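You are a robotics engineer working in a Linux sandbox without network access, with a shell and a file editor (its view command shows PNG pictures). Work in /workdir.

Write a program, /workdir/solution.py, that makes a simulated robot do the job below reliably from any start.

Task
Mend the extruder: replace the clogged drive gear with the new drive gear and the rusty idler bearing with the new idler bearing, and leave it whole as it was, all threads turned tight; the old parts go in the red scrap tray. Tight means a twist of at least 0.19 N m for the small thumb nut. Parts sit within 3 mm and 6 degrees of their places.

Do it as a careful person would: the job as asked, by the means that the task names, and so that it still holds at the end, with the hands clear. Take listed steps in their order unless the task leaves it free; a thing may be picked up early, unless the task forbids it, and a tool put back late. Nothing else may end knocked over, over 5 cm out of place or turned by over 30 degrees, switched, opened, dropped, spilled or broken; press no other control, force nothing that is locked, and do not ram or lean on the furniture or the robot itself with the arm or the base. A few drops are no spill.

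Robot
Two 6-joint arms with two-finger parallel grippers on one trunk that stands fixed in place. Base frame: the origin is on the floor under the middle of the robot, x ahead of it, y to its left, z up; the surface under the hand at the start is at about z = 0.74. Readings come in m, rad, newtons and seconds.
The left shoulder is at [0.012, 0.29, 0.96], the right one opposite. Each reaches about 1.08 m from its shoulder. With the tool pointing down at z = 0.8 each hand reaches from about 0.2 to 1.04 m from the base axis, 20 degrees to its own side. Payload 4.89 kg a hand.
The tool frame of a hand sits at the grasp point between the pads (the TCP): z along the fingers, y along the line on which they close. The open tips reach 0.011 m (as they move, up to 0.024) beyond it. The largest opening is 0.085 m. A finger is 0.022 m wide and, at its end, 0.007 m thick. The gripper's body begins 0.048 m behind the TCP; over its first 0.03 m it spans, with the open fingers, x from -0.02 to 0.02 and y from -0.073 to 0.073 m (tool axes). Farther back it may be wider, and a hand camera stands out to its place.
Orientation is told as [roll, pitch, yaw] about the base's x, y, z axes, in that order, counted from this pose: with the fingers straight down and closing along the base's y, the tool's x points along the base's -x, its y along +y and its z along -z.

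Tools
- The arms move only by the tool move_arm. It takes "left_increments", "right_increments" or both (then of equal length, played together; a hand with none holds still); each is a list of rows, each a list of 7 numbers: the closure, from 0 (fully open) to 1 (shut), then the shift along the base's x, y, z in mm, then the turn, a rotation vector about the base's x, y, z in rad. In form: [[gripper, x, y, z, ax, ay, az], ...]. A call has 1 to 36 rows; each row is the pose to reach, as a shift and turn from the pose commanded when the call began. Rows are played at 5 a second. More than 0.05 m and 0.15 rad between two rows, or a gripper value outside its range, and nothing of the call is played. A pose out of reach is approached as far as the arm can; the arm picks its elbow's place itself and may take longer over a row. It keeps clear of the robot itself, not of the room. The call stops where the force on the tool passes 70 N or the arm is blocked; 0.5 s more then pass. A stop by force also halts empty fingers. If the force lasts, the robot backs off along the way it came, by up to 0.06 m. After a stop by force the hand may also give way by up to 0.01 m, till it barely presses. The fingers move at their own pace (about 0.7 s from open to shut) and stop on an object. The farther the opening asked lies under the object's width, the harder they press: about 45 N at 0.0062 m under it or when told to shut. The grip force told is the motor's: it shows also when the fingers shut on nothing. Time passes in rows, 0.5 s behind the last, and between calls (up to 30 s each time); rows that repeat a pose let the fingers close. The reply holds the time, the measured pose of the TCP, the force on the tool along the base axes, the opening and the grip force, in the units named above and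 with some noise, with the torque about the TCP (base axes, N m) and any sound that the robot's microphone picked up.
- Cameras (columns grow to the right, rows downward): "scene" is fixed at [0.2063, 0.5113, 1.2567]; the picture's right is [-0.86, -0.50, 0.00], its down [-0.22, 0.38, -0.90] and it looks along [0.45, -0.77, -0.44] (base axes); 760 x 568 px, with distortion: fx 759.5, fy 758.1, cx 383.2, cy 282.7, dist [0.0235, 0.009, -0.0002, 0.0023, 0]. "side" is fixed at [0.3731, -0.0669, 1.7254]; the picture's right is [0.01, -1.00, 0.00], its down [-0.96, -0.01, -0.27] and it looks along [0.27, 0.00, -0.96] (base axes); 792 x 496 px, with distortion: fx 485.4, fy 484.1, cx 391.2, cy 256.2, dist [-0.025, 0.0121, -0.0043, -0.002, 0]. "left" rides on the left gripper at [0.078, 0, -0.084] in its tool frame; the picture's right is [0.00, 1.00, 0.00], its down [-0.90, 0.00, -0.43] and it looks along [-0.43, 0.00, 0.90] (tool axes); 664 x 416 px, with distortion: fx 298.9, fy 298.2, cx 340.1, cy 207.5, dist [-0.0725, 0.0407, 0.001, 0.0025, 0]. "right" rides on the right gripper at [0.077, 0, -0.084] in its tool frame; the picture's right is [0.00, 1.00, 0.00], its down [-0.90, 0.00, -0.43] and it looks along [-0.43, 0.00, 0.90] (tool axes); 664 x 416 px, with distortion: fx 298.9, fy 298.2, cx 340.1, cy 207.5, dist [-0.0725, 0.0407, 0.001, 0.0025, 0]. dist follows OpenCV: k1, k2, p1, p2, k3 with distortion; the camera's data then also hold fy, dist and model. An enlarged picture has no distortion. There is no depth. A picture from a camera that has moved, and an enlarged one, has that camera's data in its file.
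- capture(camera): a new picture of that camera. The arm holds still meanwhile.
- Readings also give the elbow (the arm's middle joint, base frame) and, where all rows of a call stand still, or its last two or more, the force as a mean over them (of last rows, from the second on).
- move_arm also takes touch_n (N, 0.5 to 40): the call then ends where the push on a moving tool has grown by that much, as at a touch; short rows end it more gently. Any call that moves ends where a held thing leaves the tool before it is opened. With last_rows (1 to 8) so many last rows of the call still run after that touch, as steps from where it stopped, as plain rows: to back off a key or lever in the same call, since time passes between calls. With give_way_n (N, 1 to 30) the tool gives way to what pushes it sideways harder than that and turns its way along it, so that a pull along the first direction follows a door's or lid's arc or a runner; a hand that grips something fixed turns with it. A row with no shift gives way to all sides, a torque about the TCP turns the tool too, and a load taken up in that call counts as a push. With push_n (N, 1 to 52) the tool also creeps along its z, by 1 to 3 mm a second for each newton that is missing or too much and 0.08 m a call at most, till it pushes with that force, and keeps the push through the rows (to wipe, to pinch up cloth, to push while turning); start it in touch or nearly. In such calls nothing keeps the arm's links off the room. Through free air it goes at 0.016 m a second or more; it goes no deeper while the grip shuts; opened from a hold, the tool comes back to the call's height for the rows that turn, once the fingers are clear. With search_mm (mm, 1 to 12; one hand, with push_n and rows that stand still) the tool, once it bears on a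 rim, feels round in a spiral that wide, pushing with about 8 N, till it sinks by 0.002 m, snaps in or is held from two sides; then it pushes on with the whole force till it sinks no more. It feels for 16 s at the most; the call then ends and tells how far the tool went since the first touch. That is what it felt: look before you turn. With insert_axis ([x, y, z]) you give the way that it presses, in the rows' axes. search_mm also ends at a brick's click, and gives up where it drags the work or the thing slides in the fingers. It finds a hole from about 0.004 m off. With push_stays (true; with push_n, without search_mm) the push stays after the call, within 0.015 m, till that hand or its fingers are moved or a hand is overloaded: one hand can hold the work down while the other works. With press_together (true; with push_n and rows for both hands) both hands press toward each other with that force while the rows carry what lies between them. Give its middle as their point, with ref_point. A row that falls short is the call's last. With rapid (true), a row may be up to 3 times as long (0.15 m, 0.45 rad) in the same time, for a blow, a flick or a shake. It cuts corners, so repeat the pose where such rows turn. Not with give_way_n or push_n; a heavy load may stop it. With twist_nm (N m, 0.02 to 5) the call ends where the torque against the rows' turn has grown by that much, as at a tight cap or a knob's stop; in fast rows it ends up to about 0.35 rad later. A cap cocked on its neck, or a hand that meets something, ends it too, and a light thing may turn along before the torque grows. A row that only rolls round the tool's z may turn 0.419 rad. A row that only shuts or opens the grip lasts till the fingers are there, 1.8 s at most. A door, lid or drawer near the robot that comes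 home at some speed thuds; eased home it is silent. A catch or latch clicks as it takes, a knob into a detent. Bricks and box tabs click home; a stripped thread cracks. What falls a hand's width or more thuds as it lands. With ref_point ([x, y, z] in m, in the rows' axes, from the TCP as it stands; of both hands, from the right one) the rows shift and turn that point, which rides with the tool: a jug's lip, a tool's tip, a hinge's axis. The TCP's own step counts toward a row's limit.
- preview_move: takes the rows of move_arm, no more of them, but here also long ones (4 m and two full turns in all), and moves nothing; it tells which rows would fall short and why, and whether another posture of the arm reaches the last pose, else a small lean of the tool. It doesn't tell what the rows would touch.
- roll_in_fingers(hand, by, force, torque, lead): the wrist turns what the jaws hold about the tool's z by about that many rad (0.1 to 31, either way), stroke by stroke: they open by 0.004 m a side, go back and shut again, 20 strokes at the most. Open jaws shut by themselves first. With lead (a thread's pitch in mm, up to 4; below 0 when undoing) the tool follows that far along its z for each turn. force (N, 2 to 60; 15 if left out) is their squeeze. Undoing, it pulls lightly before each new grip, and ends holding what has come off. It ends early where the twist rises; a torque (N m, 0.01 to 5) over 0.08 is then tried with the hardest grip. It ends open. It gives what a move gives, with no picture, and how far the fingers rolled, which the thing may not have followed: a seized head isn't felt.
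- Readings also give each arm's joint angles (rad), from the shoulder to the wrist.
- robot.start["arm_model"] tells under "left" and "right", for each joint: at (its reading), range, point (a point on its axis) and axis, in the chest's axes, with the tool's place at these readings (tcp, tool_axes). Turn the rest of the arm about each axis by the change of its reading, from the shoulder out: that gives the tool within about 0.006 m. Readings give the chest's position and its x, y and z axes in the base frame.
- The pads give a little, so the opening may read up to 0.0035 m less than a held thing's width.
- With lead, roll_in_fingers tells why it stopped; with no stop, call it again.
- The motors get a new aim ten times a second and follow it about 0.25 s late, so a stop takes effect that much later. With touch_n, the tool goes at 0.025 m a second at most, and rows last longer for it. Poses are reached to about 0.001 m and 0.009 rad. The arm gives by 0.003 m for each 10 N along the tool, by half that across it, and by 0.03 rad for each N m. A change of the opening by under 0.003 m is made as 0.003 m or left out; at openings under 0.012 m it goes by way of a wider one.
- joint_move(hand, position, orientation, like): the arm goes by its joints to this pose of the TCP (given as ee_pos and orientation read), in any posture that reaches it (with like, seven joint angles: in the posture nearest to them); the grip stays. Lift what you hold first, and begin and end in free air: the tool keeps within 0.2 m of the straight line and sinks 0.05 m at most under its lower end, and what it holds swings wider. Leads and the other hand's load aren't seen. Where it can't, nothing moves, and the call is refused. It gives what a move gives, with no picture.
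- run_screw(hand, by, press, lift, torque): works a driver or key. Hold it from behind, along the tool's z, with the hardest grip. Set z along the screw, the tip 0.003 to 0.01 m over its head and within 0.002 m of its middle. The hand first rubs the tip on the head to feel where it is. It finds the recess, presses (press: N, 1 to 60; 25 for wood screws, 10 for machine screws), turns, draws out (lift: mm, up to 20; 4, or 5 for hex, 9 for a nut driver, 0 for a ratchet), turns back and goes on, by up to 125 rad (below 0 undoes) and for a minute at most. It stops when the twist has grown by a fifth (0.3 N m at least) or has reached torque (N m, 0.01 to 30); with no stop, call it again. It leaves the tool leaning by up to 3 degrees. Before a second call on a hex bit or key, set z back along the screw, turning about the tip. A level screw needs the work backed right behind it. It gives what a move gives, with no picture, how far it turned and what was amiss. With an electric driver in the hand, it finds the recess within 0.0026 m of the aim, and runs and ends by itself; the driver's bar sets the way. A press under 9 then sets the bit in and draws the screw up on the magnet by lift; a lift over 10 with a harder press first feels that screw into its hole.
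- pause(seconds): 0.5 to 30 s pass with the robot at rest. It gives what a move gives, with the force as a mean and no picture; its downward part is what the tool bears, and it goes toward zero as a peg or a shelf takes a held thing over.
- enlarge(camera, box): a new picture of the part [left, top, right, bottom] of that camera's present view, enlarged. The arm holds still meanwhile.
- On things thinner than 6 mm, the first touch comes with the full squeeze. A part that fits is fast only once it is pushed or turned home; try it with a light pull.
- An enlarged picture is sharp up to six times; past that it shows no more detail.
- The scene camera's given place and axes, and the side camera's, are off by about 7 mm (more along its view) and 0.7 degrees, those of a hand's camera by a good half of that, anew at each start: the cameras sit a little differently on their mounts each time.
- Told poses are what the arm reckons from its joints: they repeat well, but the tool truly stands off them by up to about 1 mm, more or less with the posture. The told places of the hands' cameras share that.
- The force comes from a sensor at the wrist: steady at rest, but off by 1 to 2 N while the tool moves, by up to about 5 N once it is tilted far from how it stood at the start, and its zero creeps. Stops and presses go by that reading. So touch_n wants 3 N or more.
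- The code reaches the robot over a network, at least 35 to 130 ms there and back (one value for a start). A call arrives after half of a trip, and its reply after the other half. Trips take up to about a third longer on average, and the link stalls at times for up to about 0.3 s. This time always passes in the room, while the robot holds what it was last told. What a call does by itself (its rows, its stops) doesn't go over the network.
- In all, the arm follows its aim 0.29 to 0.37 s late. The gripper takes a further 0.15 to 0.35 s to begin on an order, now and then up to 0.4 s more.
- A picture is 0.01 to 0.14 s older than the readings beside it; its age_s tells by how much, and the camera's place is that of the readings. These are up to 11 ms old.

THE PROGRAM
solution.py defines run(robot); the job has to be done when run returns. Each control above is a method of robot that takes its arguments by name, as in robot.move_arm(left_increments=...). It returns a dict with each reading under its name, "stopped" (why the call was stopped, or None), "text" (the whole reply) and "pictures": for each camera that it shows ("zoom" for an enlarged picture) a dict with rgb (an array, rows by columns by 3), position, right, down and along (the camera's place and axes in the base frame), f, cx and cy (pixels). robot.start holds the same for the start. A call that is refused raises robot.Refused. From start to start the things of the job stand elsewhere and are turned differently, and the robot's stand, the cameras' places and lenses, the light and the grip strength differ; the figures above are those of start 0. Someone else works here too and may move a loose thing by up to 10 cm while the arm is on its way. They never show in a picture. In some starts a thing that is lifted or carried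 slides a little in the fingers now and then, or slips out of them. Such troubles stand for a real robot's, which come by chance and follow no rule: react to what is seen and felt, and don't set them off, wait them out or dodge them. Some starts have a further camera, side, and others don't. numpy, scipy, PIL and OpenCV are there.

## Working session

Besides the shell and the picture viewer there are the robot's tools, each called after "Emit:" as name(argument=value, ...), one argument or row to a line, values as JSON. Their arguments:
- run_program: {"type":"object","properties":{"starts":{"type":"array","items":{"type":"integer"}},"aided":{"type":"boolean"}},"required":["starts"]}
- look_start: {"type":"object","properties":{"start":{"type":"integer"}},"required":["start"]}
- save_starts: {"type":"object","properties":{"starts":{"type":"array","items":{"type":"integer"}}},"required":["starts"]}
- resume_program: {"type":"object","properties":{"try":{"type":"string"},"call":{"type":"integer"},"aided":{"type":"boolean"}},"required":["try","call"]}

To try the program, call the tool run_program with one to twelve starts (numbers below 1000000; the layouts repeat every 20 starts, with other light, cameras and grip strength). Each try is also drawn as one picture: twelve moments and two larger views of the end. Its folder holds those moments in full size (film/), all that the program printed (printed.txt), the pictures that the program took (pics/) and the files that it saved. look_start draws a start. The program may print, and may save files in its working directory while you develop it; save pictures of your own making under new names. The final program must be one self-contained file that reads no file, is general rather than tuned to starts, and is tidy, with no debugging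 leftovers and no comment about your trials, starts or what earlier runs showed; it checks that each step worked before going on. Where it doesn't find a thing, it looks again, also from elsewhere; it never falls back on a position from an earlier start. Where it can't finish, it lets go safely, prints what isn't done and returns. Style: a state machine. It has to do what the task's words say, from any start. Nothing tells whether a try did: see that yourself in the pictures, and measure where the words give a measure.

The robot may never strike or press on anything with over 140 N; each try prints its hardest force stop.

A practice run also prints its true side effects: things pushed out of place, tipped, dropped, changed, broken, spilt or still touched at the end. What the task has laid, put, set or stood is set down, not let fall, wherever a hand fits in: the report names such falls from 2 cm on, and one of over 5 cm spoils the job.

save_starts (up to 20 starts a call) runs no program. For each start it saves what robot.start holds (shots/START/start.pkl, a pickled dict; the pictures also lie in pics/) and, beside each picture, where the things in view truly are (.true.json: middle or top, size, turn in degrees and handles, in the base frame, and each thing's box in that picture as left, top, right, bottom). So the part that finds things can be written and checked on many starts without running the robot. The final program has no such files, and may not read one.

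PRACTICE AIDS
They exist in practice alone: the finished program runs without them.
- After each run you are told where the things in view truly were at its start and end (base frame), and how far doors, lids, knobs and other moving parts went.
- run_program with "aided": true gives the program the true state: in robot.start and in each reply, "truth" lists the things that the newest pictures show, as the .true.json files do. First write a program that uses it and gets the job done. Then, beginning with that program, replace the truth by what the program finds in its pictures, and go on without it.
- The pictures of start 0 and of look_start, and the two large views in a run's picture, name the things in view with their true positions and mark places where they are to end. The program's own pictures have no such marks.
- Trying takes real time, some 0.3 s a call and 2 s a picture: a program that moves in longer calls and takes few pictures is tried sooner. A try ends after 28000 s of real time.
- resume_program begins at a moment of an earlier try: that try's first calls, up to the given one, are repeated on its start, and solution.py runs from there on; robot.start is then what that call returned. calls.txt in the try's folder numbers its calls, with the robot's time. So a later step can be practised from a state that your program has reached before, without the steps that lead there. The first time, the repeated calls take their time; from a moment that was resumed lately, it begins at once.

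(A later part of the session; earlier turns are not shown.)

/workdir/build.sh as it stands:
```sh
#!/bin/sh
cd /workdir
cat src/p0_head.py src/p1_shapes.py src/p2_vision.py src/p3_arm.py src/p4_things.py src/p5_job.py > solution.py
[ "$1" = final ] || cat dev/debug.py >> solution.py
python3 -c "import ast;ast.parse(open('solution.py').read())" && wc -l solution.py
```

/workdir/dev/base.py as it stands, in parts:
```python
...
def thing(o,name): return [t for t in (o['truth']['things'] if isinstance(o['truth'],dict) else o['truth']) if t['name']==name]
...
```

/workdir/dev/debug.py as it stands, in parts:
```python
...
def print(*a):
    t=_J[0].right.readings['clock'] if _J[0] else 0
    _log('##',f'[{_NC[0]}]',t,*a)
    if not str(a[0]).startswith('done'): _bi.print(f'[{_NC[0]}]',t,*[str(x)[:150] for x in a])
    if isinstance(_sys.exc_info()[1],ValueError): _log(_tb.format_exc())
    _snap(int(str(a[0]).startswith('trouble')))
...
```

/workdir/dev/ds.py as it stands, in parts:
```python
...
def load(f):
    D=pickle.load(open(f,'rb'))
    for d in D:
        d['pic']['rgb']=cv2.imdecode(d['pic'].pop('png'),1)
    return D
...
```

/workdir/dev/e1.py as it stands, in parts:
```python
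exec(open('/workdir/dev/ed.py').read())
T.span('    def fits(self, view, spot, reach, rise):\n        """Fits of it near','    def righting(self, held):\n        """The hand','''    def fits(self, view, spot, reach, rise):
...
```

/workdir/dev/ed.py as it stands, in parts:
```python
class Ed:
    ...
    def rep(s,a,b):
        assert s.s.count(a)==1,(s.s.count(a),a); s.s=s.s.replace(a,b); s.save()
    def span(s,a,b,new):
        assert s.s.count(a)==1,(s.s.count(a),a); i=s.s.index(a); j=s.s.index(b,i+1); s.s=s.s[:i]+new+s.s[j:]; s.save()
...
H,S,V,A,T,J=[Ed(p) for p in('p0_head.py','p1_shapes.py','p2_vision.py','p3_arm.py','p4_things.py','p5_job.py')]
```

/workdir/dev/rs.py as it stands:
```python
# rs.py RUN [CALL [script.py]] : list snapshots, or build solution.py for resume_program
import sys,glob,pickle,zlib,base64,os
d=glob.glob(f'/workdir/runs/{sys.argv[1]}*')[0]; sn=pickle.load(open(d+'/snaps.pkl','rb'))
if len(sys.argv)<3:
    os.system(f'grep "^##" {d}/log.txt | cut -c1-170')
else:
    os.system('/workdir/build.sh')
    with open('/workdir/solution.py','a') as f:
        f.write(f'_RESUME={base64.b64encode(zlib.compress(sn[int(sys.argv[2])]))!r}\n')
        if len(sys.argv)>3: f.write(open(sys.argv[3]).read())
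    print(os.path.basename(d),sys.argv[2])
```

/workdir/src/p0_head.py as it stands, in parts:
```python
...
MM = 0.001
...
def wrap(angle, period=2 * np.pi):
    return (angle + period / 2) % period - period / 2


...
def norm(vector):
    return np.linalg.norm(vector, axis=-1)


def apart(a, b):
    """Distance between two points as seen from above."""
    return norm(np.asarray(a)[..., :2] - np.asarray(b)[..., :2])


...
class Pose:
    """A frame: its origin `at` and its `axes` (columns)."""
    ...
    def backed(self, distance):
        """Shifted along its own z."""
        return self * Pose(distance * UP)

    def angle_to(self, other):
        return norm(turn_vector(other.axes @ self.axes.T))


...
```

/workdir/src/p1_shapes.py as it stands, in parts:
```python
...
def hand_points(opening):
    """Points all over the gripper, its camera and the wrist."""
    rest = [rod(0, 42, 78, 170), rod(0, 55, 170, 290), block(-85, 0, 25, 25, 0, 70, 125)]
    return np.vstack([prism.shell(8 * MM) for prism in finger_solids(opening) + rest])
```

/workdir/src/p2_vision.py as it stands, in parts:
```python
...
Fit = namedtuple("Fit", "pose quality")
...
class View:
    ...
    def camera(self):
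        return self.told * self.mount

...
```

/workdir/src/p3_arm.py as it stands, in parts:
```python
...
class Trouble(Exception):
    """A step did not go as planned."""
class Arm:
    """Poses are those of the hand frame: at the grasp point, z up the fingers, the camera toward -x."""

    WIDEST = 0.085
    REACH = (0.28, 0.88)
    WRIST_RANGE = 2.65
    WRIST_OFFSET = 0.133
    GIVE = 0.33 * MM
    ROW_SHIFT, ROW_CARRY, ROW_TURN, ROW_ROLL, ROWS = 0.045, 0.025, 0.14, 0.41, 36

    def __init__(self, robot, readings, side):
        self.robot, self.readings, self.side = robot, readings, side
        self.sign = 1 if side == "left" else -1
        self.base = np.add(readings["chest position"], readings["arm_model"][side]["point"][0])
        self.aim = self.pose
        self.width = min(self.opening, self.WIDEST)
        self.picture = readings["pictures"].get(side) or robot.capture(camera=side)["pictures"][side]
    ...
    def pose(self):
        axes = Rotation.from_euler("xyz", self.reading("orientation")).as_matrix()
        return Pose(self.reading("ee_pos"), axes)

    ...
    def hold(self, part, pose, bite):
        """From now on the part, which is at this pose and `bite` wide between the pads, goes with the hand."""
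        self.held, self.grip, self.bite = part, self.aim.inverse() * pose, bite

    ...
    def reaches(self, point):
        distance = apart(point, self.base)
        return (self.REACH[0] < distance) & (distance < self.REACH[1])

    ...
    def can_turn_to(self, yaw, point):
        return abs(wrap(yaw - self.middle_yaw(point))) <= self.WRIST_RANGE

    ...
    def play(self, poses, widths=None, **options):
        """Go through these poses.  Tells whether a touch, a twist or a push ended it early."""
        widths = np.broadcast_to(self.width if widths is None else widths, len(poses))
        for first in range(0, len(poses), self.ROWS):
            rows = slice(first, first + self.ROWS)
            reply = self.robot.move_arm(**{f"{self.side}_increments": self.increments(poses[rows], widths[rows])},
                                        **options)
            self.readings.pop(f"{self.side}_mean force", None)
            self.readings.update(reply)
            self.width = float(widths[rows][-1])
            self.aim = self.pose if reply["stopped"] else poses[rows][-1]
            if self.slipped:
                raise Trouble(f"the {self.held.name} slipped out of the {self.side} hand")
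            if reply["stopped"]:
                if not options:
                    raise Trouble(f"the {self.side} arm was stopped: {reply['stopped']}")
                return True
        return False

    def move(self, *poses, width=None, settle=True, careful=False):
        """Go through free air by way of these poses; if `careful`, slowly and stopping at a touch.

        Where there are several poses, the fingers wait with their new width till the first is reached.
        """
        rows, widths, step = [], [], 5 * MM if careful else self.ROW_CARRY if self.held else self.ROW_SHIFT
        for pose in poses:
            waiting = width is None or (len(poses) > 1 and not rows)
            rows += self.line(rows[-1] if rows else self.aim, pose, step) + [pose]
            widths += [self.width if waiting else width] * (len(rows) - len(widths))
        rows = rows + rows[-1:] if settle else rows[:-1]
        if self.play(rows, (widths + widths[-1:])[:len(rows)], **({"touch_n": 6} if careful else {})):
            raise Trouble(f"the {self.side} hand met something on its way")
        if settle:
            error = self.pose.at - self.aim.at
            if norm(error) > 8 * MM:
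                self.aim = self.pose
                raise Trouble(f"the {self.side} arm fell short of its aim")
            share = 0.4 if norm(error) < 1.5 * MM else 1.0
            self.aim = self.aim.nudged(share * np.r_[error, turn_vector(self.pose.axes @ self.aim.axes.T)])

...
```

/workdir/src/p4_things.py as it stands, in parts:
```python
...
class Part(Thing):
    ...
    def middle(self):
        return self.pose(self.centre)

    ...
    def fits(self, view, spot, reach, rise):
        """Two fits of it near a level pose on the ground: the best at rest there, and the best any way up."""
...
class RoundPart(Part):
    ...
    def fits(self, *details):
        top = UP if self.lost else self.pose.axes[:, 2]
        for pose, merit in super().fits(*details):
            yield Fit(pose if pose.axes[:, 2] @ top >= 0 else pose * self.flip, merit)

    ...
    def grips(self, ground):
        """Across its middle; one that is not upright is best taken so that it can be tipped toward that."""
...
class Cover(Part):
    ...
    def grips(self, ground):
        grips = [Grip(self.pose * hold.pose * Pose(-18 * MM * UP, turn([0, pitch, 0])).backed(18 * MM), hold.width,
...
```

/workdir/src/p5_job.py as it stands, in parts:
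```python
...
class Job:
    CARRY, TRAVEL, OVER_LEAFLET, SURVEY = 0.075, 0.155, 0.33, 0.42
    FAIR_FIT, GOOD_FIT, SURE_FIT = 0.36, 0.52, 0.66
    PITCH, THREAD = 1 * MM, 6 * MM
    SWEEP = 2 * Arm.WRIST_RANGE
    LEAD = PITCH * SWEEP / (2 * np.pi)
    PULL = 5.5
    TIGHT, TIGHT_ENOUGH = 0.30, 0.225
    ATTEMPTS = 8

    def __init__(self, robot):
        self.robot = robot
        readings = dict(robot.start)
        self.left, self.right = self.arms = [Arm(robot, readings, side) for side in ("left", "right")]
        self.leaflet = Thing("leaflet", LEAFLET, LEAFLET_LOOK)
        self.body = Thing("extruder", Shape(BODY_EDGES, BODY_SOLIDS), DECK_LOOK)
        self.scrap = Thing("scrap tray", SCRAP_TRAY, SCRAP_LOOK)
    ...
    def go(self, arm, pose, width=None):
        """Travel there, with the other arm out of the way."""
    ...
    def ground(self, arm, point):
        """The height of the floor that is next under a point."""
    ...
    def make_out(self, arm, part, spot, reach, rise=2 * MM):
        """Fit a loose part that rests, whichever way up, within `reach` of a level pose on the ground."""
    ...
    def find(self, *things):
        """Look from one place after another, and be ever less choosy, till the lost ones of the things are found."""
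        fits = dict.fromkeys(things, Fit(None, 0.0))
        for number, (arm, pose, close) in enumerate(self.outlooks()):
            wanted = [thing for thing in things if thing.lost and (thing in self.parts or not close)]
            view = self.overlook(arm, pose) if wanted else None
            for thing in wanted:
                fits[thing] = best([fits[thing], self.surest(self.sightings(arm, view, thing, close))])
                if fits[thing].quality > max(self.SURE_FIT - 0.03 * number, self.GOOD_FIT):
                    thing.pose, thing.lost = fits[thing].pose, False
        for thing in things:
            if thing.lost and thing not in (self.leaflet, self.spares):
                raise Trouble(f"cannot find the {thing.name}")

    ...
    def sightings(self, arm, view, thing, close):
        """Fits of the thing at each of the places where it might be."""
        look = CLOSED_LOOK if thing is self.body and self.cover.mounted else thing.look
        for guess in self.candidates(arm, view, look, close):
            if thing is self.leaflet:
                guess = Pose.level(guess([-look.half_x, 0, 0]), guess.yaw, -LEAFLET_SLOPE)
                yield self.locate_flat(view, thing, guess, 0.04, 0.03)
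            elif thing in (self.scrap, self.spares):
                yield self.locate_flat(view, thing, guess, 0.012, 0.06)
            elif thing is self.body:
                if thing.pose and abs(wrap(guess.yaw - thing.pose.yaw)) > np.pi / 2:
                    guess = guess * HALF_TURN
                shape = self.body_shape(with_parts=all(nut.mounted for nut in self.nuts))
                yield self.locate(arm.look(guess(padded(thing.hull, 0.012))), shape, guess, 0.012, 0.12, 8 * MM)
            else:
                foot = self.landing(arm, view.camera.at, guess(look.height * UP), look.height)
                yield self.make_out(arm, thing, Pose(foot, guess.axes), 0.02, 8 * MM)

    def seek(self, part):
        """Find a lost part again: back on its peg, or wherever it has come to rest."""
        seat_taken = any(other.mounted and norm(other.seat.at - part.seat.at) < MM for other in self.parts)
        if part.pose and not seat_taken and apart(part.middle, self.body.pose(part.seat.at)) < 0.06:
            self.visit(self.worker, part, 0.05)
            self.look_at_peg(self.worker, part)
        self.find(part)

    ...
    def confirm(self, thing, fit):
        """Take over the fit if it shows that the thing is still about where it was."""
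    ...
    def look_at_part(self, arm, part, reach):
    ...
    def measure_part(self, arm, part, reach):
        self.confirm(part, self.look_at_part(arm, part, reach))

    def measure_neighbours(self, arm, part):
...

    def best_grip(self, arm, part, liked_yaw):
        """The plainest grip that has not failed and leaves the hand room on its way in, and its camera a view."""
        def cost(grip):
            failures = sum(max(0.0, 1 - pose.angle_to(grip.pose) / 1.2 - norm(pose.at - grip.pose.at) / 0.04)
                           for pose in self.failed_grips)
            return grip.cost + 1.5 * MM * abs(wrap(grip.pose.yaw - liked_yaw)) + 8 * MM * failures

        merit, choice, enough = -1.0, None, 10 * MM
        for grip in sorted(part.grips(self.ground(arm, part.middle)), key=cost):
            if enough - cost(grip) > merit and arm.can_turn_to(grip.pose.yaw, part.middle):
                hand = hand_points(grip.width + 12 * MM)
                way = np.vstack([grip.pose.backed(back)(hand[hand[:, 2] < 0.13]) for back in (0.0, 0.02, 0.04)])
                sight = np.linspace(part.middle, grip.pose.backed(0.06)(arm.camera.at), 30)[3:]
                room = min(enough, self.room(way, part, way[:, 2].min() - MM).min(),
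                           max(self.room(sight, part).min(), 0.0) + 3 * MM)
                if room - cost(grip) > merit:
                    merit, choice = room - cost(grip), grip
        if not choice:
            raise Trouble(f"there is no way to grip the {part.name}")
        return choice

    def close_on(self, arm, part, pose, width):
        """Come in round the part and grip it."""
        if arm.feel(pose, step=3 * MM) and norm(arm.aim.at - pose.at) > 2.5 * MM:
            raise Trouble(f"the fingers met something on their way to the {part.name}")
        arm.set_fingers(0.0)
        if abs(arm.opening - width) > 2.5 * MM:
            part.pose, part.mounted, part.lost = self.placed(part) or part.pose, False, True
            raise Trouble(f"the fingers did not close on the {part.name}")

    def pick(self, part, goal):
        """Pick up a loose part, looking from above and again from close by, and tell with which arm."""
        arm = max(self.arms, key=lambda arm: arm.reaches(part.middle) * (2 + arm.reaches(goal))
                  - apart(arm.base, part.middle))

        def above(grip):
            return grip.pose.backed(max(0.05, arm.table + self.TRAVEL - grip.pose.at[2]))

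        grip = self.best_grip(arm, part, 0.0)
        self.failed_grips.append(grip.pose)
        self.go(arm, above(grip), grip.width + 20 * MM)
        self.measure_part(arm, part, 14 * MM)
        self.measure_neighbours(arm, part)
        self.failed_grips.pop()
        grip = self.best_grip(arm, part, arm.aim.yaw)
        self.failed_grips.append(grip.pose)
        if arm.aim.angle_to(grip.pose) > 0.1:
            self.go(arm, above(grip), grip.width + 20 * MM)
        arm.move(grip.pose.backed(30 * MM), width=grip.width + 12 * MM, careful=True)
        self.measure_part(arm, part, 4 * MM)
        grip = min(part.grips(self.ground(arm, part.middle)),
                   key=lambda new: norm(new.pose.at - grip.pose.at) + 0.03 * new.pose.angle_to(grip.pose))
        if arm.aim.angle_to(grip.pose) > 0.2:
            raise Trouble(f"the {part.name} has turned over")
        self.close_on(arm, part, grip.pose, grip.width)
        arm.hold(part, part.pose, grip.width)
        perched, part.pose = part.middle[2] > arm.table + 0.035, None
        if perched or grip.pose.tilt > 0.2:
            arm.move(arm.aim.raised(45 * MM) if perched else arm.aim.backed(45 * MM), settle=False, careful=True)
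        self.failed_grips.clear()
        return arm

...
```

```bash
cd /workdir && grep "^##" runs/030_start307/log.txt | cut -c1-150 | tail -32 | head -24; python3 dev/lg.py 030_start308 118 132 190
```

```text
## [10] 13.5 done: look over the table
## [12] 15.0 done: find the leaflet, whose drawings look like the parts
## [22] 26.5 done: find the extruder, the trays and the new parts
## [35] 54.1 done: calibrate the left camera
## [48] 81.1 done: calibrate the right camera
## [79] 172.0 done: take the first thumb nut off
## [111] 271.5 done: take the second thumb nut off
## [127] 303.3 done: take the cover off
## [130] 306.1 done: tell the gear's end from the bearing's
## [140] DROP clogged gear [635.0, -39.0, 895.0]
## [142] 327.9 trouble at 'scrap the clogged gear': the clogged gear slipped out of the right hand
## [169] 397.3 trouble at 'scrap the clogged gear': the fingers met something on their way to the clogged gear
## [177] 418.0 trouble at 'scrap the clogged gear': the fingers met something on their way to the clogged gear
## [185] 435.0 trouble at 'scrap the clogged gear': the fingers met something on their way to the clogged gear
## [193] 453.7 trouble at 'scrap the clogged gear': the fingers met something on their way to the clogged gear
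## [201] 470.6 trouble at 'scrap the clogged gear': the fingers met something on their way to the clogged gear
## [209] 494.9 trouble at 'scrap the clogged gear': the fingers met something on their way to the clogged gear
## [216] 515.8 trouble at 'scrap the clogged gear': the left hand met something on its way
## [220] 524.4 NOT DONE: scrap the clogged gear
## [220] 524.4 NOT DONE: scrap the rusty bearing
## [220] 524.4 NOT DONE: fit the new gear
## [220] 524.4 NOT DONE: fit the new bearing
## [220] 524.4 NOT DONE: fit the cover
## [220] 524.4 NOT DONE: tighten the first thumb nut
[118] 282.8 r move<travel<go 11  p [592.3,9.8,949.8] o [3.007] F [-0.0,0.3,-0.8] Tz 0.02 w 85.1 0.0  
[119] pic #55 full
[120] pic #56 best_above_ground<fits<fits NUT q 0.96 [542.98,-18.9,825.26] rpy [0.0,0.0,7.4]
[121] 289.2 r move<travel<go 24  p [542.7,-18.8,901.1] o [0.004] F [0.2,0.3,0.1] Tz -0.01 w 45.8 0.1  
[122] pic #57 best_above_ground<fits<fits NUT q 0.95 [543.82,-18.8,825.49] rpy [0.0,0.0,7.4]
[123] 291.6 r move<pick<recover 6  p [543.7,-18.6,881.2] o [0.004] F [0.2,0.7,0.5] Tz 0.01 w 38.1 0.1  
[124] pic #58 best_above_ground<fits<fits NUT q 0.98 [543.68,-18.78,825.42] rpy [0.0,0.0,7.4]
[125] 294.8 r feel<close_on<pick 11  p [543.7,-18.7,850.7] o [-0.001] F [-0.8,-0.2,1.0] Tz 0.0 w 38.1 0.1  
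[126] 296.1 r set_fingers<close_on<pick 1  p [543.6,-19.3,851.1] o [-0.002] F [-0.4,-2.2,0.9] Tz 0.01 w 24.8 42.0  
[127] 297.2 r move<pick<recover 10  p [543.1,-19.8,851.6] e [-0.6,-1.0,-44.4] o [-0.002] F [-2.8,-2.4,0.7] Tz -0.02 w 24.8 41.4 STOP3 touch
## [127] 297.2 trouble at 'take the first thumb nut off': the right hand met something on its way
[128] 300.3 r feel<withdraw<free_hands 12 {'touch_n': 7.0} p [544.0,-18.7,896.1] e [0.7,1.2,-0.5] o [-0.002] F [-0.4,0.0,-1.1] Tz -0.01 w 24.8 41.3  
[129] 301.2 r move<withdraw<free_hands 1  p [544.0,-18.8,896.2] e [0.7,1.1,-0.4] o [-0.002] F [-0.6,0.1,-1.3] Tz 0.0 w 24.8 42.5  
[130] 304.2 r move<travel<go 11  p [425.9,-64.3,810.2] o [-0.002] F [0.4,0.1,0.2] Tz 0.01 w 24.8 41.6  
[131] pic #59 measure_grip<set_down<park_part NUT q 0.83 [0.72,0.71,-26.29] rpy [-0.1,-1.3,7.7]
[132] 305.2 r move<set_down<park_part 1  p [424.6,-65.3,786.3] o [-0.002] F [0.0,0.3,-0.1] Tz 0.01 w 24.8 41.5  
```

```bash
cd /workdir && cat dev/ed.py && cat > /tmp/ed1.py <<'EOF'
exec(open('/workdir/dev/ed.py').read())
A.rep('''            self.aim = self.pose if reply["stopped"] else poses[rows][-1]
''','''            short = "push_n" not in options and norm(self.pose.at - poses[rows][-1].at) > self.SHORT
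            self.aim = self.pose if reply["stopped"] or short else poses[rows][-1]
''')
A.rep('''            error = self.pose.at - self.aim.at
            if norm(error) > 8 * MM:
                self.aim = self.pose
                raise Trouble''','''            error = self.pose.at - poses[-1].at
            if norm(error) > self.SHORT:
                raise Trouble''')
A.rep('''    GIVE = 0.33 * MM
''','''    GIVE, SHORT = 0.33 * MM, 8 * MM
''')
J.rep("ATTEMPTS = 8","ATTEMPTS = 12")
J.span('''    def best_grip(self, arm, part, liked_yaw):''','''    def close_on(''','''    def best_grip(self, arms, part, liked_yaw):
        """The plainest grip that has not failed and leaves the hand room on its way in, and its camera a view.

        It is told with the arm that is to take it; of the arms, the first is preferred.
        """
        def cost(way):
            arm, (pose, _, own) = way
            failures = sum(max(0.0, 1 - failed.angle_to(pose) / 1.2 - norm(failed.at - pose.at) / 0.04)
                           * (1.0 if who is arm else 0.5) for who, failed in self.failed_grips)
            return own + MM * (1.5 * abs(wrap(pose.yaw - liked_yaw)) + 8 * failures + 8 * arms.index(arm)
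                               + 30 * (not arm.reaches(pose.backed(0.33).at)))

        merit, choice, enough = -1.0, None, 10 * MM
        for arm, grip in sorted(product(arms, part.grips(self.ground(arms[0], part.middle))), key=cost):
            price = cost((arm, grip))
            if enough - price > merit and arm.can_turn_to(grip.pose.yaw, part.middle):
                hand = hand_points(grip.width + 12 * MM)
                way = np.vstack([grip.pose.backed(back)(hand[hand[:, 2] < 0.13]) for back in (0.0, 0.02, 0.04)])
                sight = np.linspace(part.middle, grip.pose.backed(0.06)(arm.camera.at), 30)[3:]
                room = min(enough, self.room(way, part, way[:, 2].min() - MM).min(),
                           max(self.room(sight, part).min(), 0.0) + 3 * MM)
                if room - price > merit:
                    merit, choice = room - price, (arm, grip)
        if not choice:
            raise Trouble(f"there is no way to grip the {part.name}")
        return choice

''')
J.span('''        arm = max(self.arms, key=lambda arm: arm.reaches(part.middle) * (2''','''        arm.hold(part, part.pose, grip.width)''','''        def above(grip):
            return grip.pose.backed(max(0.05, arm.table + self.TRAVEL - grip.pose.at[2]))

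        arms = sorted(self.arms, key=lambda arm: apart(arm.base, part.middle)
                      - arm.reaches(part.middle) * (2 + arm.reaches(goal)))
        arm, grip = self.best_grip(arms, part, 0.0)
        self.failed_grips.append((arm, grip.pose))
        self.go(arm, above(grip), grip.width + 20 * MM)
        self.measure_part(arm, part, 14 * MM)
        self.measure_neighbours(arm, part)
        self.failed_grips.pop()
        _, grip = self.best_grip([arm], part, arm.aim.yaw)
        self.failed_grips.append((arm, grip.pose))
        if arm.aim.angle_to(grip.pose) > 0.1:
            self.go(arm, above(grip), grip.width + 20 * MM)
        arm.move(grip.pose.backed(30 * MM), width=grip.width + 12 * MM, careful=True)
        part.lost = self.measure_part(arm, part, 4 * MM) < self.SURE_FIT
        grip = min(part.grips(self.ground(arm, part.middle)),
                   key=lambda new: norm(new.pose.at - grip.pose.at) + 0.03 * new.pose.angle_to(grip.pose))
        if arm.aim.angle_to(grip.pose) > 0.2:
            raise Trouble(f"the {part.name} has turned over")
        self.close_on(arm, part, grip.pose, grip.width)
''')
J.rep('''        """Pick up a loose part, looking from above and again from close by, and tell with which arm."""
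''','''        """Pick up a loose part, looking from above and again from close by, and tell with which arm.

        One that was not made out for sure counts as lost if the fingers do not get it.
        """
''')
J.rep('''        perched, part.pose = part.middle[2] > arm.table + 0.035, None
''','''        perched, part.pose, part.lost = part.middle[2] > arm.table + 0.035, None, False
''')
J.rep('''        self.confirm(part, self.look_at_part(arm, part, reach))
''','''        fit = self.look_at_part(arm, part, reach)
        self.confirm(part, fit)
        return fit.quality
''')
J.rep('''        if part.pose and not seat_taken and apart(part.middle, self.body.pose(part.seat.at)) < 0.06:
''','''        if part.pose and not seat_taken:
''')
J.rep('''        for thing in things:
            if thing.lost and thing not in (self.leaflet, self.spares):
                raise''','''        for thing, fit in fits.items():
            if thing.lost and fit.quality >= self.GOOD_FIT:
                thing.pose, thing.lost = fit.pose, False
            if thing.lost and thing not in (self.leaflet, self.spares):
                raise''')
J.rep('''                yield self.make_out(arm, thing, Pose(foot, guess.axes), 0.02, 8 * MM)
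''','''                yield self.doubted(self.make_out(arm, thing, Pose(foot, guess.axes), 0.02, 8 * MM))

    def doubted(self, fit):
        """Where a grip has failed, a fit that is not sure counts only as a last resort."""
        failed = any(apart(pose.at, fit.pose.at) < 0.03 for _, pose in self.failed_grips)
        return Fit(fit.pose, min(fit.quality, self.GOOD_FIT)) if failed and fit.quality < self.SURE_FIT else fit
''')
EOF
python3 /tmp/ed1.py && python3 dev/names.py | grep -v "unused local"; python3 dev/rs.py 030_start307 142 /tmp/s1.py; cat /tmp/s1.py
```

```text
class Ed:
    def __init__(s,p): s.p='/workdir/src/'+p; s.s=open(s.p).read()
    def rep(s,a,b):
        assert s.s.count(a)==1,(s.s.count(a),a); s.s=s.s.replace(a,b); s.save()
    def span(s,a,b,new):
        assert s.s.count(a)==1,(s.s.count(a),a); i=s.s.index(a); j=s.s.index(b,i+1); s.s=s.s[:i]+new+s.s[j:]; s.save()
    def save(s): open(s.p,'w').write(s.s)
H,S,V,A,T,J=[Ed(p) for p in('p0_head.py','p1_shapes.py','p2_vision.py','p3_arm.py','p4_things.py','p5_job.py')]
unused globals set()
unused attrs {'PITCH'}
unknown attrs {'half_y', 'half_x', 'high', 'x', '_replace', 'corner', 'y', 'low'}
long []
1849 solution.py
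030_start307 142
_STEPS=1
def _script(j):
    n=j.state+_STEPS; st=j.states()[:n]; j.states=lambda:st; j.run()
```

Emit:
resume_program(
  try="030_start307",
  call=142,
  aided=true,
)

```text
start 307: the program ran to its end; ended at 364 s after 25 calls; force stops 0; side effects: none; picture: runs/032_start307/film.png
truly, at the start (base frame, m): extruder body middle [0.628, -0.01, 0.787], turned -51.0 degrees; new drive gear middle [0.658, 0.135, 0.747], turned -49.0 degrees; new idler bearing middle [0.48, 0.215, 0.745], turned 1.0 degrees; extruder cover middle [0.628, -0.01, 0.807], turned -51.0 degrees; small thumb nut middle [0.604, 0.019, 0.826], turned -51.0 degrees; small thumb nut middle [0.651, -0.039, 0.826], turned -51.0 degrees; clogged drive gear middle [0.621, -0.001, 0.801], turned -51.0 degrees; rusty idler bearing middle [0.635, -0.018, 0.801], turned -51.0 degrees; red scrap tray top [0.677, -0.211, 0.744], turned -90.0 degrees; scrap tray middle [0.677, -0.211, 0.752], turned -90.0 degrees; extruder spares tray middle [0.658, 0.298, 0.744], turned -92.0 degrees
truly, at the end (base frame, m): extruder body middle [0.63, -0.01, 0.787], turned -50.0 degrees; new drive gear middle [0.658, 0.135, 0.747], turned -49.0 degrees; new idler bearing middle [0.48, 0.215, 0.745], turned 1.0 degrees; extruder cover middle [0.454, 0.056, 0.753], turned -50.0 degrees; small thumb nut middle [0.516, -0.154, 0.746], turned -96.0 degrees; small thumb nut middle [0.502, -0.064, 0.746], turned -137.0 degrees; clogged drive gear middle [0.715, -0.213, 0.751], turned 10.0 degrees; rusty idler bearing middle [0.637, -0.018, 0.801], turned -50.0 degrees; red scrap tray top [0.679, -0.211, 0.744], turned -90.0 degrees; extruder spares tray middle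 [0.658, 0.298, 0.744], turned -92.0 degrees
[159] 352.6 trouble at 'scrap the clogged gear': the clogged gear slipped out of the right hand
real 500 cpu 3 pics 7
```

```bash
cd /workdir && python3 dev/lg.py 032_start307 140 170 170
```

```text
[143] pic #-1 full
[144] pic #-1 full
[145] 330.2 r set_fingers<let_go<withdraw 1  p [650.9,-82.1,894.9] o [-0.522] F [0.0,-0.8,-0.4] Tz 0.0 w 26.0 0.1  
[146] 331.9 r move<travel<go 5  p [622.9,-1.2,894.8] o [-0.864] F [-0.1,-0.9,0.2] Tz 0.01 w 50.0 0.0  
[147] pic #0 locate<measure_body<visit BODY q 0.72 [630.09,-9.35,739.8] rpy [0.0,0.0,-49.7]
[148] pic #1 look_at_peg<seek<recover GEAR q 0.76 [623.13,-0.86,794.83] rpy [0.0,0.0,-49.7]
[149] 333.9 r move<travel<go 3  p [623.0,-1.4,894.8] o [-0.873] F [-0.2,-1.2,0.1] Tz 0.01 w 26.0 0.1  
[150] pic #2 locate<measure_body<visit BODY q 0.69 [630.27,-9.46,739.8] rpy [0.0,0.0,-49.7]
[151] 337.7 r move<scrap_part 13  p [618.5,4.3,843.0] o [-0.873] F [0.1,-0.6,0.6] Tz 0.02 w 26.0 0.0  
[152] 340.0 r feel<close_on<scrap_part 8  p [618.7,4.2,821.0] o [-0.865] F [-0.6,-0.8,0.4] Tz 0.02 w 26.0 0.1  
[153] 341.3 r set_fingers<close_on<scrap_part 1  p [618.6,4.1,820.9] o [-0.866] F [-1.2,-1.6,0.1] Tz 0.01 w 18.0 46.9  
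[154] 342.7 r draw_off<scrap_part 3  p [618.6,4.1,820.9] o [-0.866] F [-1.6,-2.0,-0.2] Tz 0.01 w 18.0 46.9  
[155] 344.0 r draw_off<scrap_part 3  p [618.6,4.1,821.1] o [-0.866] F [-2.8,-3.3,-0.9] Tz -0.01 w 18.0 47.2  
[156] 345.4 r draw_off<scrap_part 3  p [618.3,4.2,824.4] o [-0.866] F [-1.2,-1.3,-0.8] Tz 0.01 w 18.0 46.9  
[157] 346.7 r draw_off<scrap_part 3  p [618.4,4.2,824.5] e [-0.2,-0.1,-1.5] o [-0.866] F [-2.9,-2.9,-1.4] Tz -0.01 w 18.0 47.4  
[158] 348.9 r feel<draw_off<scrap_part 7 {'touch_n': 6.0} p [619.1,4.6,842.6] o [-0.866] F [-0.1,-1.2,-0.5] Tz 0.01 w 18.0 46.4  
[159] 352.6 r move<travel<go 16  p [700.0,-211.0,894.7] o [0.003] F [-0.5,-0.8,0.4] Tz 0.01 w 0.0 38.4 STOP16 the held thing left the tool
## [159] 352.6 trouble at 'scrap the clogged gear': the clogged gear slipped out of the right hand
[160] 354.1 r set_fingers<let_go<withdraw 1  p [699.9,-211.0,894.6] o [0.003] F [-0.4,-0.3,0.2] Tz 0.01 w 26.0 0.1  
[161] 356.7 r move<travel<go 9  p [622.9,-0.6,894.6] o [-0.873] F [0.1,-0.4,-0.3] Tz 0.02 w 50.0 0.0  
[162] pic #3 locate<measure_body<visit BODY q 0.74 [630.27,-9.26,739.8] rpy [0.0,0.0,-49.8]
[163] pic #4 look_at_peg<seek<recover GEAR q 0.1 [623.15,-0.82,796.25] rpy [0.0,0.0,-49.9]
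[164] 359.9 r move<travel<go 9  p [570.4,-39.9,1160.1] o [0.0,-0.051,0.003] F [-1.2,-0.7,0.1] Tz 0.0 w 84.8 0.1  
[165] pic #5 full
[166] pic #6 best_above_ground<fits<fits GEAR q 0.89 [716.28,-211.96,744.8] rpy [0.0,0.0,0.5]
## [166] 359.9 done: scrap the clogged gear
[167] 363.6 r move<travel<rest 10  p [479.6,-460.3,1069.6] o [0.002] F [-0.1,-0.6,-0.5] Tz 0.01 w 84.8 0.1  
```

```bash
cd /workdir && python3 dev/rs.py 030_start306 308 /tmp/s1.py
```

```text
1849 solution.py
030_start306 308
```

Emit:
resume_program(
  try="030_start306",
  call=308,
  aided=true,
)

```text
start 306: the program ran to its end; ended at 1199 s after 169 calls; force stops 0; side effects: none; picture: runs/033_start306/film.png
truly, at the start (base frame, m): extruder body middle [0.474, 0.077, 0.787], turned -70.0 degrees; new drive gear middle [0.623, 0.112, 0.747], turned -5.0 degrees; new idler bearing middle [0.595, 0.393, 0.749], turned -38.0 degrees; extruder cover middle [0.474, 0.077, 0.807], turned -70.0 degrees; small thumb nut middle [0.461, 0.111, 0.826], turned -70.0 degrees; small thumb nut middle [0.487, 0.042, 0.826], turned -70.0 degrees; clogged drive gear middle [0.47, 0.087, 0.801], turned -70.0 degrees; rusty idler bearing middle [0.478, 0.066, 0.801], turned -70.0 degrees; red scrap tray top [0.569, -0.101, 0.744], turned -63.0 degrees; extruder spares tray middle [0.568, 0.344, 0.744], turned -89.0 degrees; scrap tray middle [0.569, -0.101, 0.752], turned -63.0 degrees; leaflet middle [0.793, 0.064, 0.873], turned -85.0 degrees
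truly, at the end (base frame, m): extruder body middle [0.476, 0.079, 0.787], turned -70.0 degrees; new drive gear middle [0.473, 0.089, 0.801], turned -78.0 degrees; new idler bearing middle [0.48, 0.069, 0.801], turned -108.0 degrees; extruder cover middle [0.428, 0.045, 0.756], turned 149.0 degrees; small thumb nut middle [0.41, -0.139, 0.746], turned -116.0 degrees; small thumb nut middle [0.417, -0.053, 0.753], turned 148.0 degrees; clogged drive gear middle [0.579, -0.121, 0.751], turned 0.0 degrees; rusty idler bearing middle [0.572, -0.09, 0.749], turned -1.0 degrees; red scrap tray top [0.569, -0.101, 0.744], turned -63.0 degrees; extruder spares tray middle [0.568, 0.344, 0.744], turned -89.0 degrees
[329] 761.2 trouble at 'fit the cover': the fingers met something on their way to the cover
[349] 812.7 trouble at 'fit the cover': the cover has turned over
[358] 843.6 trouble at 'fit the cover': the fingers met something on their way to the cover
[379] 903.1 trouble at 'fit the cover': the cover is not where it was
[399] 966.8 trouble at 'fit the cover': the cover is not where it was
[418] 1025.7 trouble at 'fit the cover': the left hand met something on its way
[426] 1046.6 trouble at 'fit the cover': the fingers met something on their way to the cover
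[446] 1103.4 trouble at 'fit the cover': the right hand met something on its way
[452] 1117.5 trouble at 'fit the cover': the cover is not where it was
[473] 1183.5 trouble at 'fit the cover': the cover is not where it was
[477] 1199.0 NOT DONE: fit the cover
real 1450 cpu 213 pics 73
```

```bash
cd /workdir && python3 dev/lg.py 033_start306 308 360 170 'withdraw|rest'; cat dev/v2.py
```

```text
[309] pic #-1 full
[310] pic #-1 full
[312] 721.0 r move<travel<go 4  p [475.7,77.9,894.1] o [-1.203] F [-0.2,0.2,0.3] Tz 0.01 w 49.9 0.2  
[313] pic #0 locate<measure_body<visit BODY q 0.78 [475.95,78.64,739.7] rpy [0.0,0.0,-68.9]
[314] pic #1 look_at_peg<seek<recover COVER q 0.15 [475.82,78.67,827.33] rpy [0.0,0.0,-68.8]
[315] 724.5 r move<travel<go 11  p [570.5,-39.6,1159.8] o [0.004,-0.046,-0.003] F [-0.4,-0.0,0.6] Tz -0.01 w 84.8 0.1  
[316] pic #2 full
[317] 727.1 r move<travel<go 5  p [600.0,-39.7,1159.9] o [0.0,0.3,0.002] F [-1.5,0.0,-0.0] Tz 0.0 w 84.8 0.0  
[318] pic #3 full
[321] 736.9 r move<travel<go 9  p [452.1,60.2,949.7] o [0.67] F [-0.2,0.3,0.1] Tz 0.01 w 84.8 0.0  
[322] pic #6 full
[325] 748.2 l move<travel<go 13  p [435.0,109.0,880.7] o [-0.498,-0.108,-0.557] F [0.3,0.4,-0.5] Tz 0.04 w 24.7 0.0  
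[327] 756.0 l move<pick<recover 20  p [415.7,69.3,807.1] o [-0.45,-0.174,-0.517] F [-0.3,0.3,-0.6] Tz 0.05 w 16.9 0.1  
[329] 761.2 l feel<close_on<pick 11  p [415.2,60.2,790.0] e [0.3,5.3,10.4] o [-0.456,-0.174,-0.523] F [-0.4,0.6,-0.7] Tz 0.06 w 16.9 0.1 STOP9 touch
## [329] 761.2 trouble at 'fit the cover': the fingers met something on their way to the cover
[334] 773.4 r move<travel<go 15  p [475.5,78.9,894.5] o [-1.202] F [-0.4,0.5,0.2] Tz 0.02 w 49.9 0.1  
[335] pic #10 locate<measure_body<visit BODY q 0.74 [475.44,78.41,739.7] rpy [0.0,0.0,-68.9]
[336] pic #11 look_at_peg<seek<recover COVER q 0.11 [475.42,78.64,826.97] rpy [0.0,0.0,-68.9]
[337] 777.0 r move<travel<go 11  p [570.6,-40.2,1160.0] o [0.005,-0.047,0.002] F [-0.4,-0.2,0.7] Tz 0.02 w 84.8 0.1  
[338] pic #12 full
[339] 779.8 r move<travel<go 5  p [600.5,-40.1,1160.4] o [0.0,0.295,0.002] F [-1.2,0.1,0.2] Tz -0.02 w 84.8 0.0  
[340] pic #13 full
[343] 793.4 r move<travel<go 9  p [451.3,59.9,950.2] o [0.667] F [-0.2,0.3,0.1] Tz 0.03 w 84.8 0.0  
[344] pic #16 full
[346] 804.0 r move<travel<go 16  p [367.7,139.6,855.7] o [-0.625,-0.627,-0.223] F [2.1,-0.8,0.4] Tz -0.05 w 24.7 0.1  
[348] 812.7 r move<pick<recover 20  p [398.1,77.6,798.4] o [-0.555,-0.635,-0.26] F [1.6,-0.6,0.4] Tz 0.0 w 16.9 0.0  
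## [349] 812.7 trouble at 'fit the cover': the cover has turned over
[354] 829.4 l move<travel<go 13  p [435.4,107.6,880.7] o [-0.489,-0.129,-0.555] F [-0.1,0.6,-0.5] Tz 0.06 w 24.7 0.0  
[356] 838.2 l move<pick<recover 20  p [416.2,68.6,806.8] o [-0.456,-0.169,-0.518] F [0.2,0.4,-1.0] Tz 0.02 w 16.9 0.1  
[358] 843.6 l feel<close_on<pick 11  p [415.5,60.2,790.2] e [0.5,5.2,10.5] o [-0.461,-0.171,-0.525] F [0.4,0.5,-0.1] Tz 0.03 w 16.9 0.0 STOP9 touch
## [358] 843.6 trouble at 'fit the cover': the fingers met something on their way to the cover
exec(open('/workdir/dev/v1.py').read())
def rview(d):
    told=camera_pose(d['pic']); hand=told*Pose(*d['camera']).inverse()
    bl=[hand(p.shell(8*MM)) for p in finger_solids(d['opening'])]
    if d['held']:
        sh=NUT if 'nut' in d['held'] else COVER if 'cover' in d['held'] else GEAR if 'gear' in d['held'] else BEARING
        if not (d['fits'] and 'measure_grip' in d['fits'][0][6]): bl+=[hand(Pose(*d['grip'])(p.shell(8*MM))) for p in sh.solids]
    if d['fits'] and 'measure_grip' in d['fits'][0][6]:
        return View(d['pic'],Pose(*d['camera']),Pose(*d['mount']),[p.shell(8*MM) for p in finger_solids(d['opening'])])
    return View(d['pic'],told,Pose(*d['mount']),bl,0. if d.get('wood') is None else d['wood'])
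def fshape(f):
    return globals()[f[0]] if f[0]!='BODY' else Shape([Prism(*p) for p in f[1]],[Prism(*p) for p in f[2]])
def show(items,cols=2,W=900,gamma=0.6,k=-1):
    ims=[];lab=[];C={}
    for run,i in items:
        D=C.get(run) or C.setdefault(run,load(glob.glob(f'/workdir/runs/{run}*/data.pkl')[0])); d=D[i]; v=rview(d)
        if d['fits']: f=max(d['fits'],key=lambda f:f[5]); ims.append(draw(v,fshape(f),Pose(f[3],f[4]),gamma=gamma)); lab.append(f'{run} #{i} {f[0]} {f[5]:.2f}')
        else: ims.append(d['pic']['rgb']); lab.append(f'{run} #{i}')
    mont(ims,cols,W,labels=lab)
if __name__=='__main__' and len(sys.argv)>2:
    a=sys.argv[3:]; show([(x.split(':')[0],int(i)) for x in a for i in x.split(':')[1].split(',')],int(sys.argv[1]),int(sys.argv[2]))
```

```bash
cd /workdir && python3 dev/v2.py 2 700 033_start306:5,7,8,9,18,19; grep -n "fit " runs/033_start306/log.txt | awk '$6>0.55' | sed -n 1,30p | cut -c1-150; python3 - <<'EOF'
import pickle
D=pickle.load(open('/workdir/runs/033_start306/data.pkl','rb'))
for t in D[9]['truth']:
    if 'cover' in t['name']: print(t)
EOF
```

```text
6:    fit locate<measure_body<visit BODY q 0.78 [475.95, 78.64, 739.7] rpy [0.0, 0.0, -68.9]
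7:    fit locate<measure_body<visit BODY q 0.78 [475.95, 78.67, 739.7] rpy [0.0, 0.0, -68.9]
46:    fit fallen_fits<fits<surest COVER q 0.61 [435.66, 53.81, 746.75] rpy [-61.6, 5.6, 148.0]
70:    fit fallen_fits<fits<surest COVER q 0.6 [435.66, 53.81, 746.75] rpy [-61.6, 5.6, 148.0]
187:    fit fallen_fits<fits<surest COVER q 0.58 [436.66, 53.84, 749.36] rpy [-62.1, 6.0, 148.0]
188:    fit fallen_fits<fits<surest COVER q 0.56 [436.63, 53.83, 749.27] rpy [-61.9, 6.0, 148.0]
189:    fit fallen_fits<fits<surest COVER q 0.77 [436.67, 53.84, 749.24] rpy [-61.7, 6.3, 148.0]
211:    fit fallen_fits<fits<surest COVER q 0.57 [436.66, 53.84, 749.36] rpy [-62.0, 6.1, 148.0]
213:    fit fallen_fits<fits<surest COVER q 0.77 [436.67, 53.84, 749.24] rpy [-61.7, 6.3, 148.0]
235:    fit fallen_fits<fits<surest COVER q 0.57 [436.65, 53.84, 749.38] rpy [-62.1, 6.1, 148.0]
236:    fit fallen_fits<fits<surest COVER q 0.56 [436.63, 53.83, 749.27] rpy [-61.9, 6.0, 148.0]
237:    fit fallen_fits<fits<surest COVER q 0.77 [436.67, 53.84, 749.24] rpy [-61.7, 6.3, 148.0]
256:    fit fallen_fits<fits<surest COVER q 0.59 [436.66, 53.85, 749.36] rpy [-62.1, 6.0, 148.0]
257:    fit fallen_fits<fits<surest COVER q 0.57 [436.63, 53.83, 749.27] rpy [-61.9, 6.0, 148.0]
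258:    fit fallen_fits<fits<surest COVER q 0.77 [436.67, 53.84, 749.23] rpy [-61.7, 6.3, 148.0]
296:    fit fallen_fits<fits<surest COVER q 0.59 [436.27, 51.67, 748.79] rpy [-59.7, 9.4, 149.6]
311:    fit fallen_fits<fits<surest COVER q 0.59 [436.32, 50.79, 746.21] rpy [-64.4, 6.0, 148.0]
314:    fit fallen_fits<fits<surest COVER q 0.63 [436.75, 52.02, 748.57] rpy [-64.0, 10.2, 150.2]
317:    fit fallen_fits<fits<surest COVER q 0.58 [436.26, 51.71, 748.83] rpy [-59.7, 9.4, 149.6]
320:    fit fallen_fits<fits<surest COVER q 0.57 [436.26, 51.67, 748.78] rpy [-59.7, 9.4, 149.6]
335:    fit fallen_fits<fits<surest COVER q 0.63 [436.75, 52.02, 748.56] rpy [-64.0, 10.2, 150.2]
338:    fit fallen_fits<fits<surest COVER q 0.63 [436.74, 52.03, 748.57] rpy [-64.0, 10.2, 150.2]
341:    fit fallen_fits<fits<surest COVER q 0.56 [436.26, 51.68, 748.79] rpy [-59.7, 9.4, 149.7]
342:    fit fits<surest<make_out COVER q 0.56 [436.23, 51.88, 749.07] rpy [-59.7, 9.3, 149.7]
353:    fit best_above_ground<fits<surest COVER q 0.56 [433.22, 58.9, 755.21] rpy [-65.0, 0.0, 145.3]
401:    fit fallen_fits<fits<surest COVER q 0.64 [437.36, 50.67, 747.64] rpy [-60.8, 9.5, 149.1]
425:    fit fallen_fits<fits<surest COVER q 0.64 [437.34, 50.69, 747.66] rpy [-60.7, 9.4, 149.1]
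426:    fit fits<surest<make_out COVER q 0.73 [438.02, 51.23, 747.31] rpy [-63.4, 9.8, 149.8]
427:    fit fits<surest<make_out COVER q 0.72 [438.04, 51.2, 747.26] rpy [-63.5, 9.9, 149.9]
436:    fit locate<measure_body<visit BODY q 0.74 [475.44, 78.41, 739.7] rpy [0.0, 0.0, -68.9]
{'name': 'extruder cover', 'centre': [0.429, 0.043, 0.756], 'size': [0.092, 0.032, 0.026], 'yaw': 148.0, 'tilt': 63, 'foot_top_z': [0.731, 0.781]}
```

View /workdir/dev/a.png

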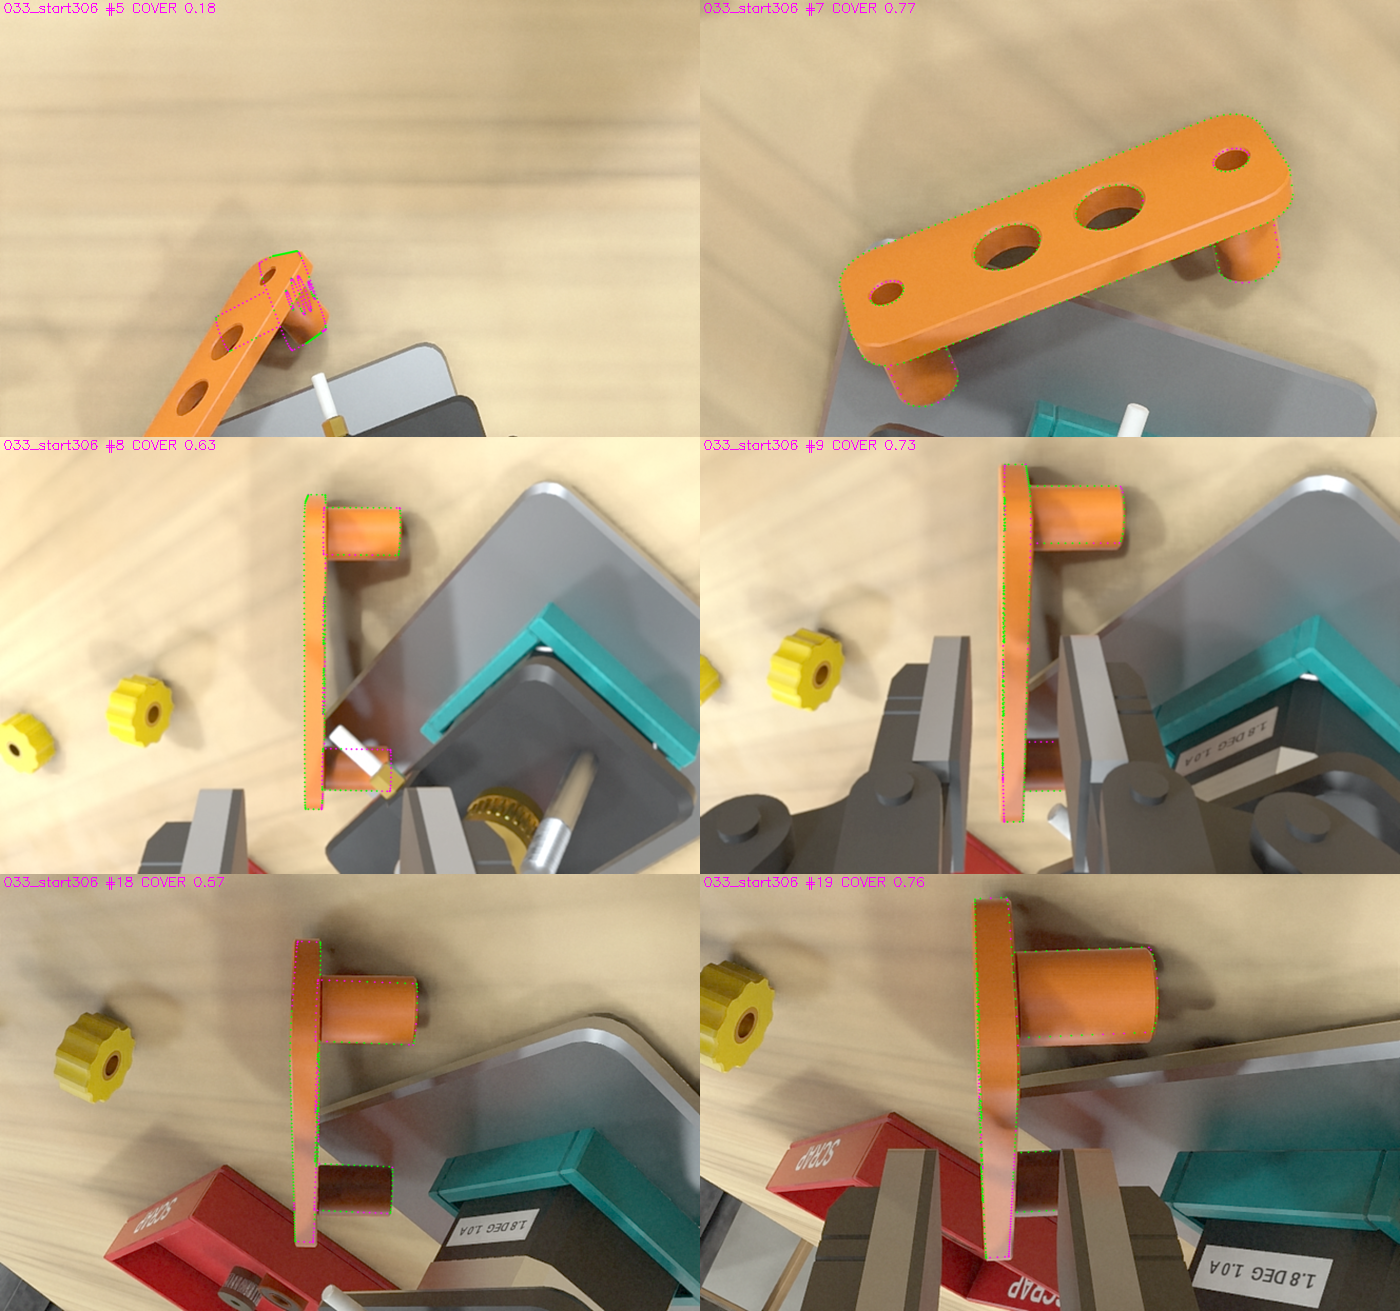

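```bash
cd /workdir && ./build.sh
```

```text
1849 solution.py
```

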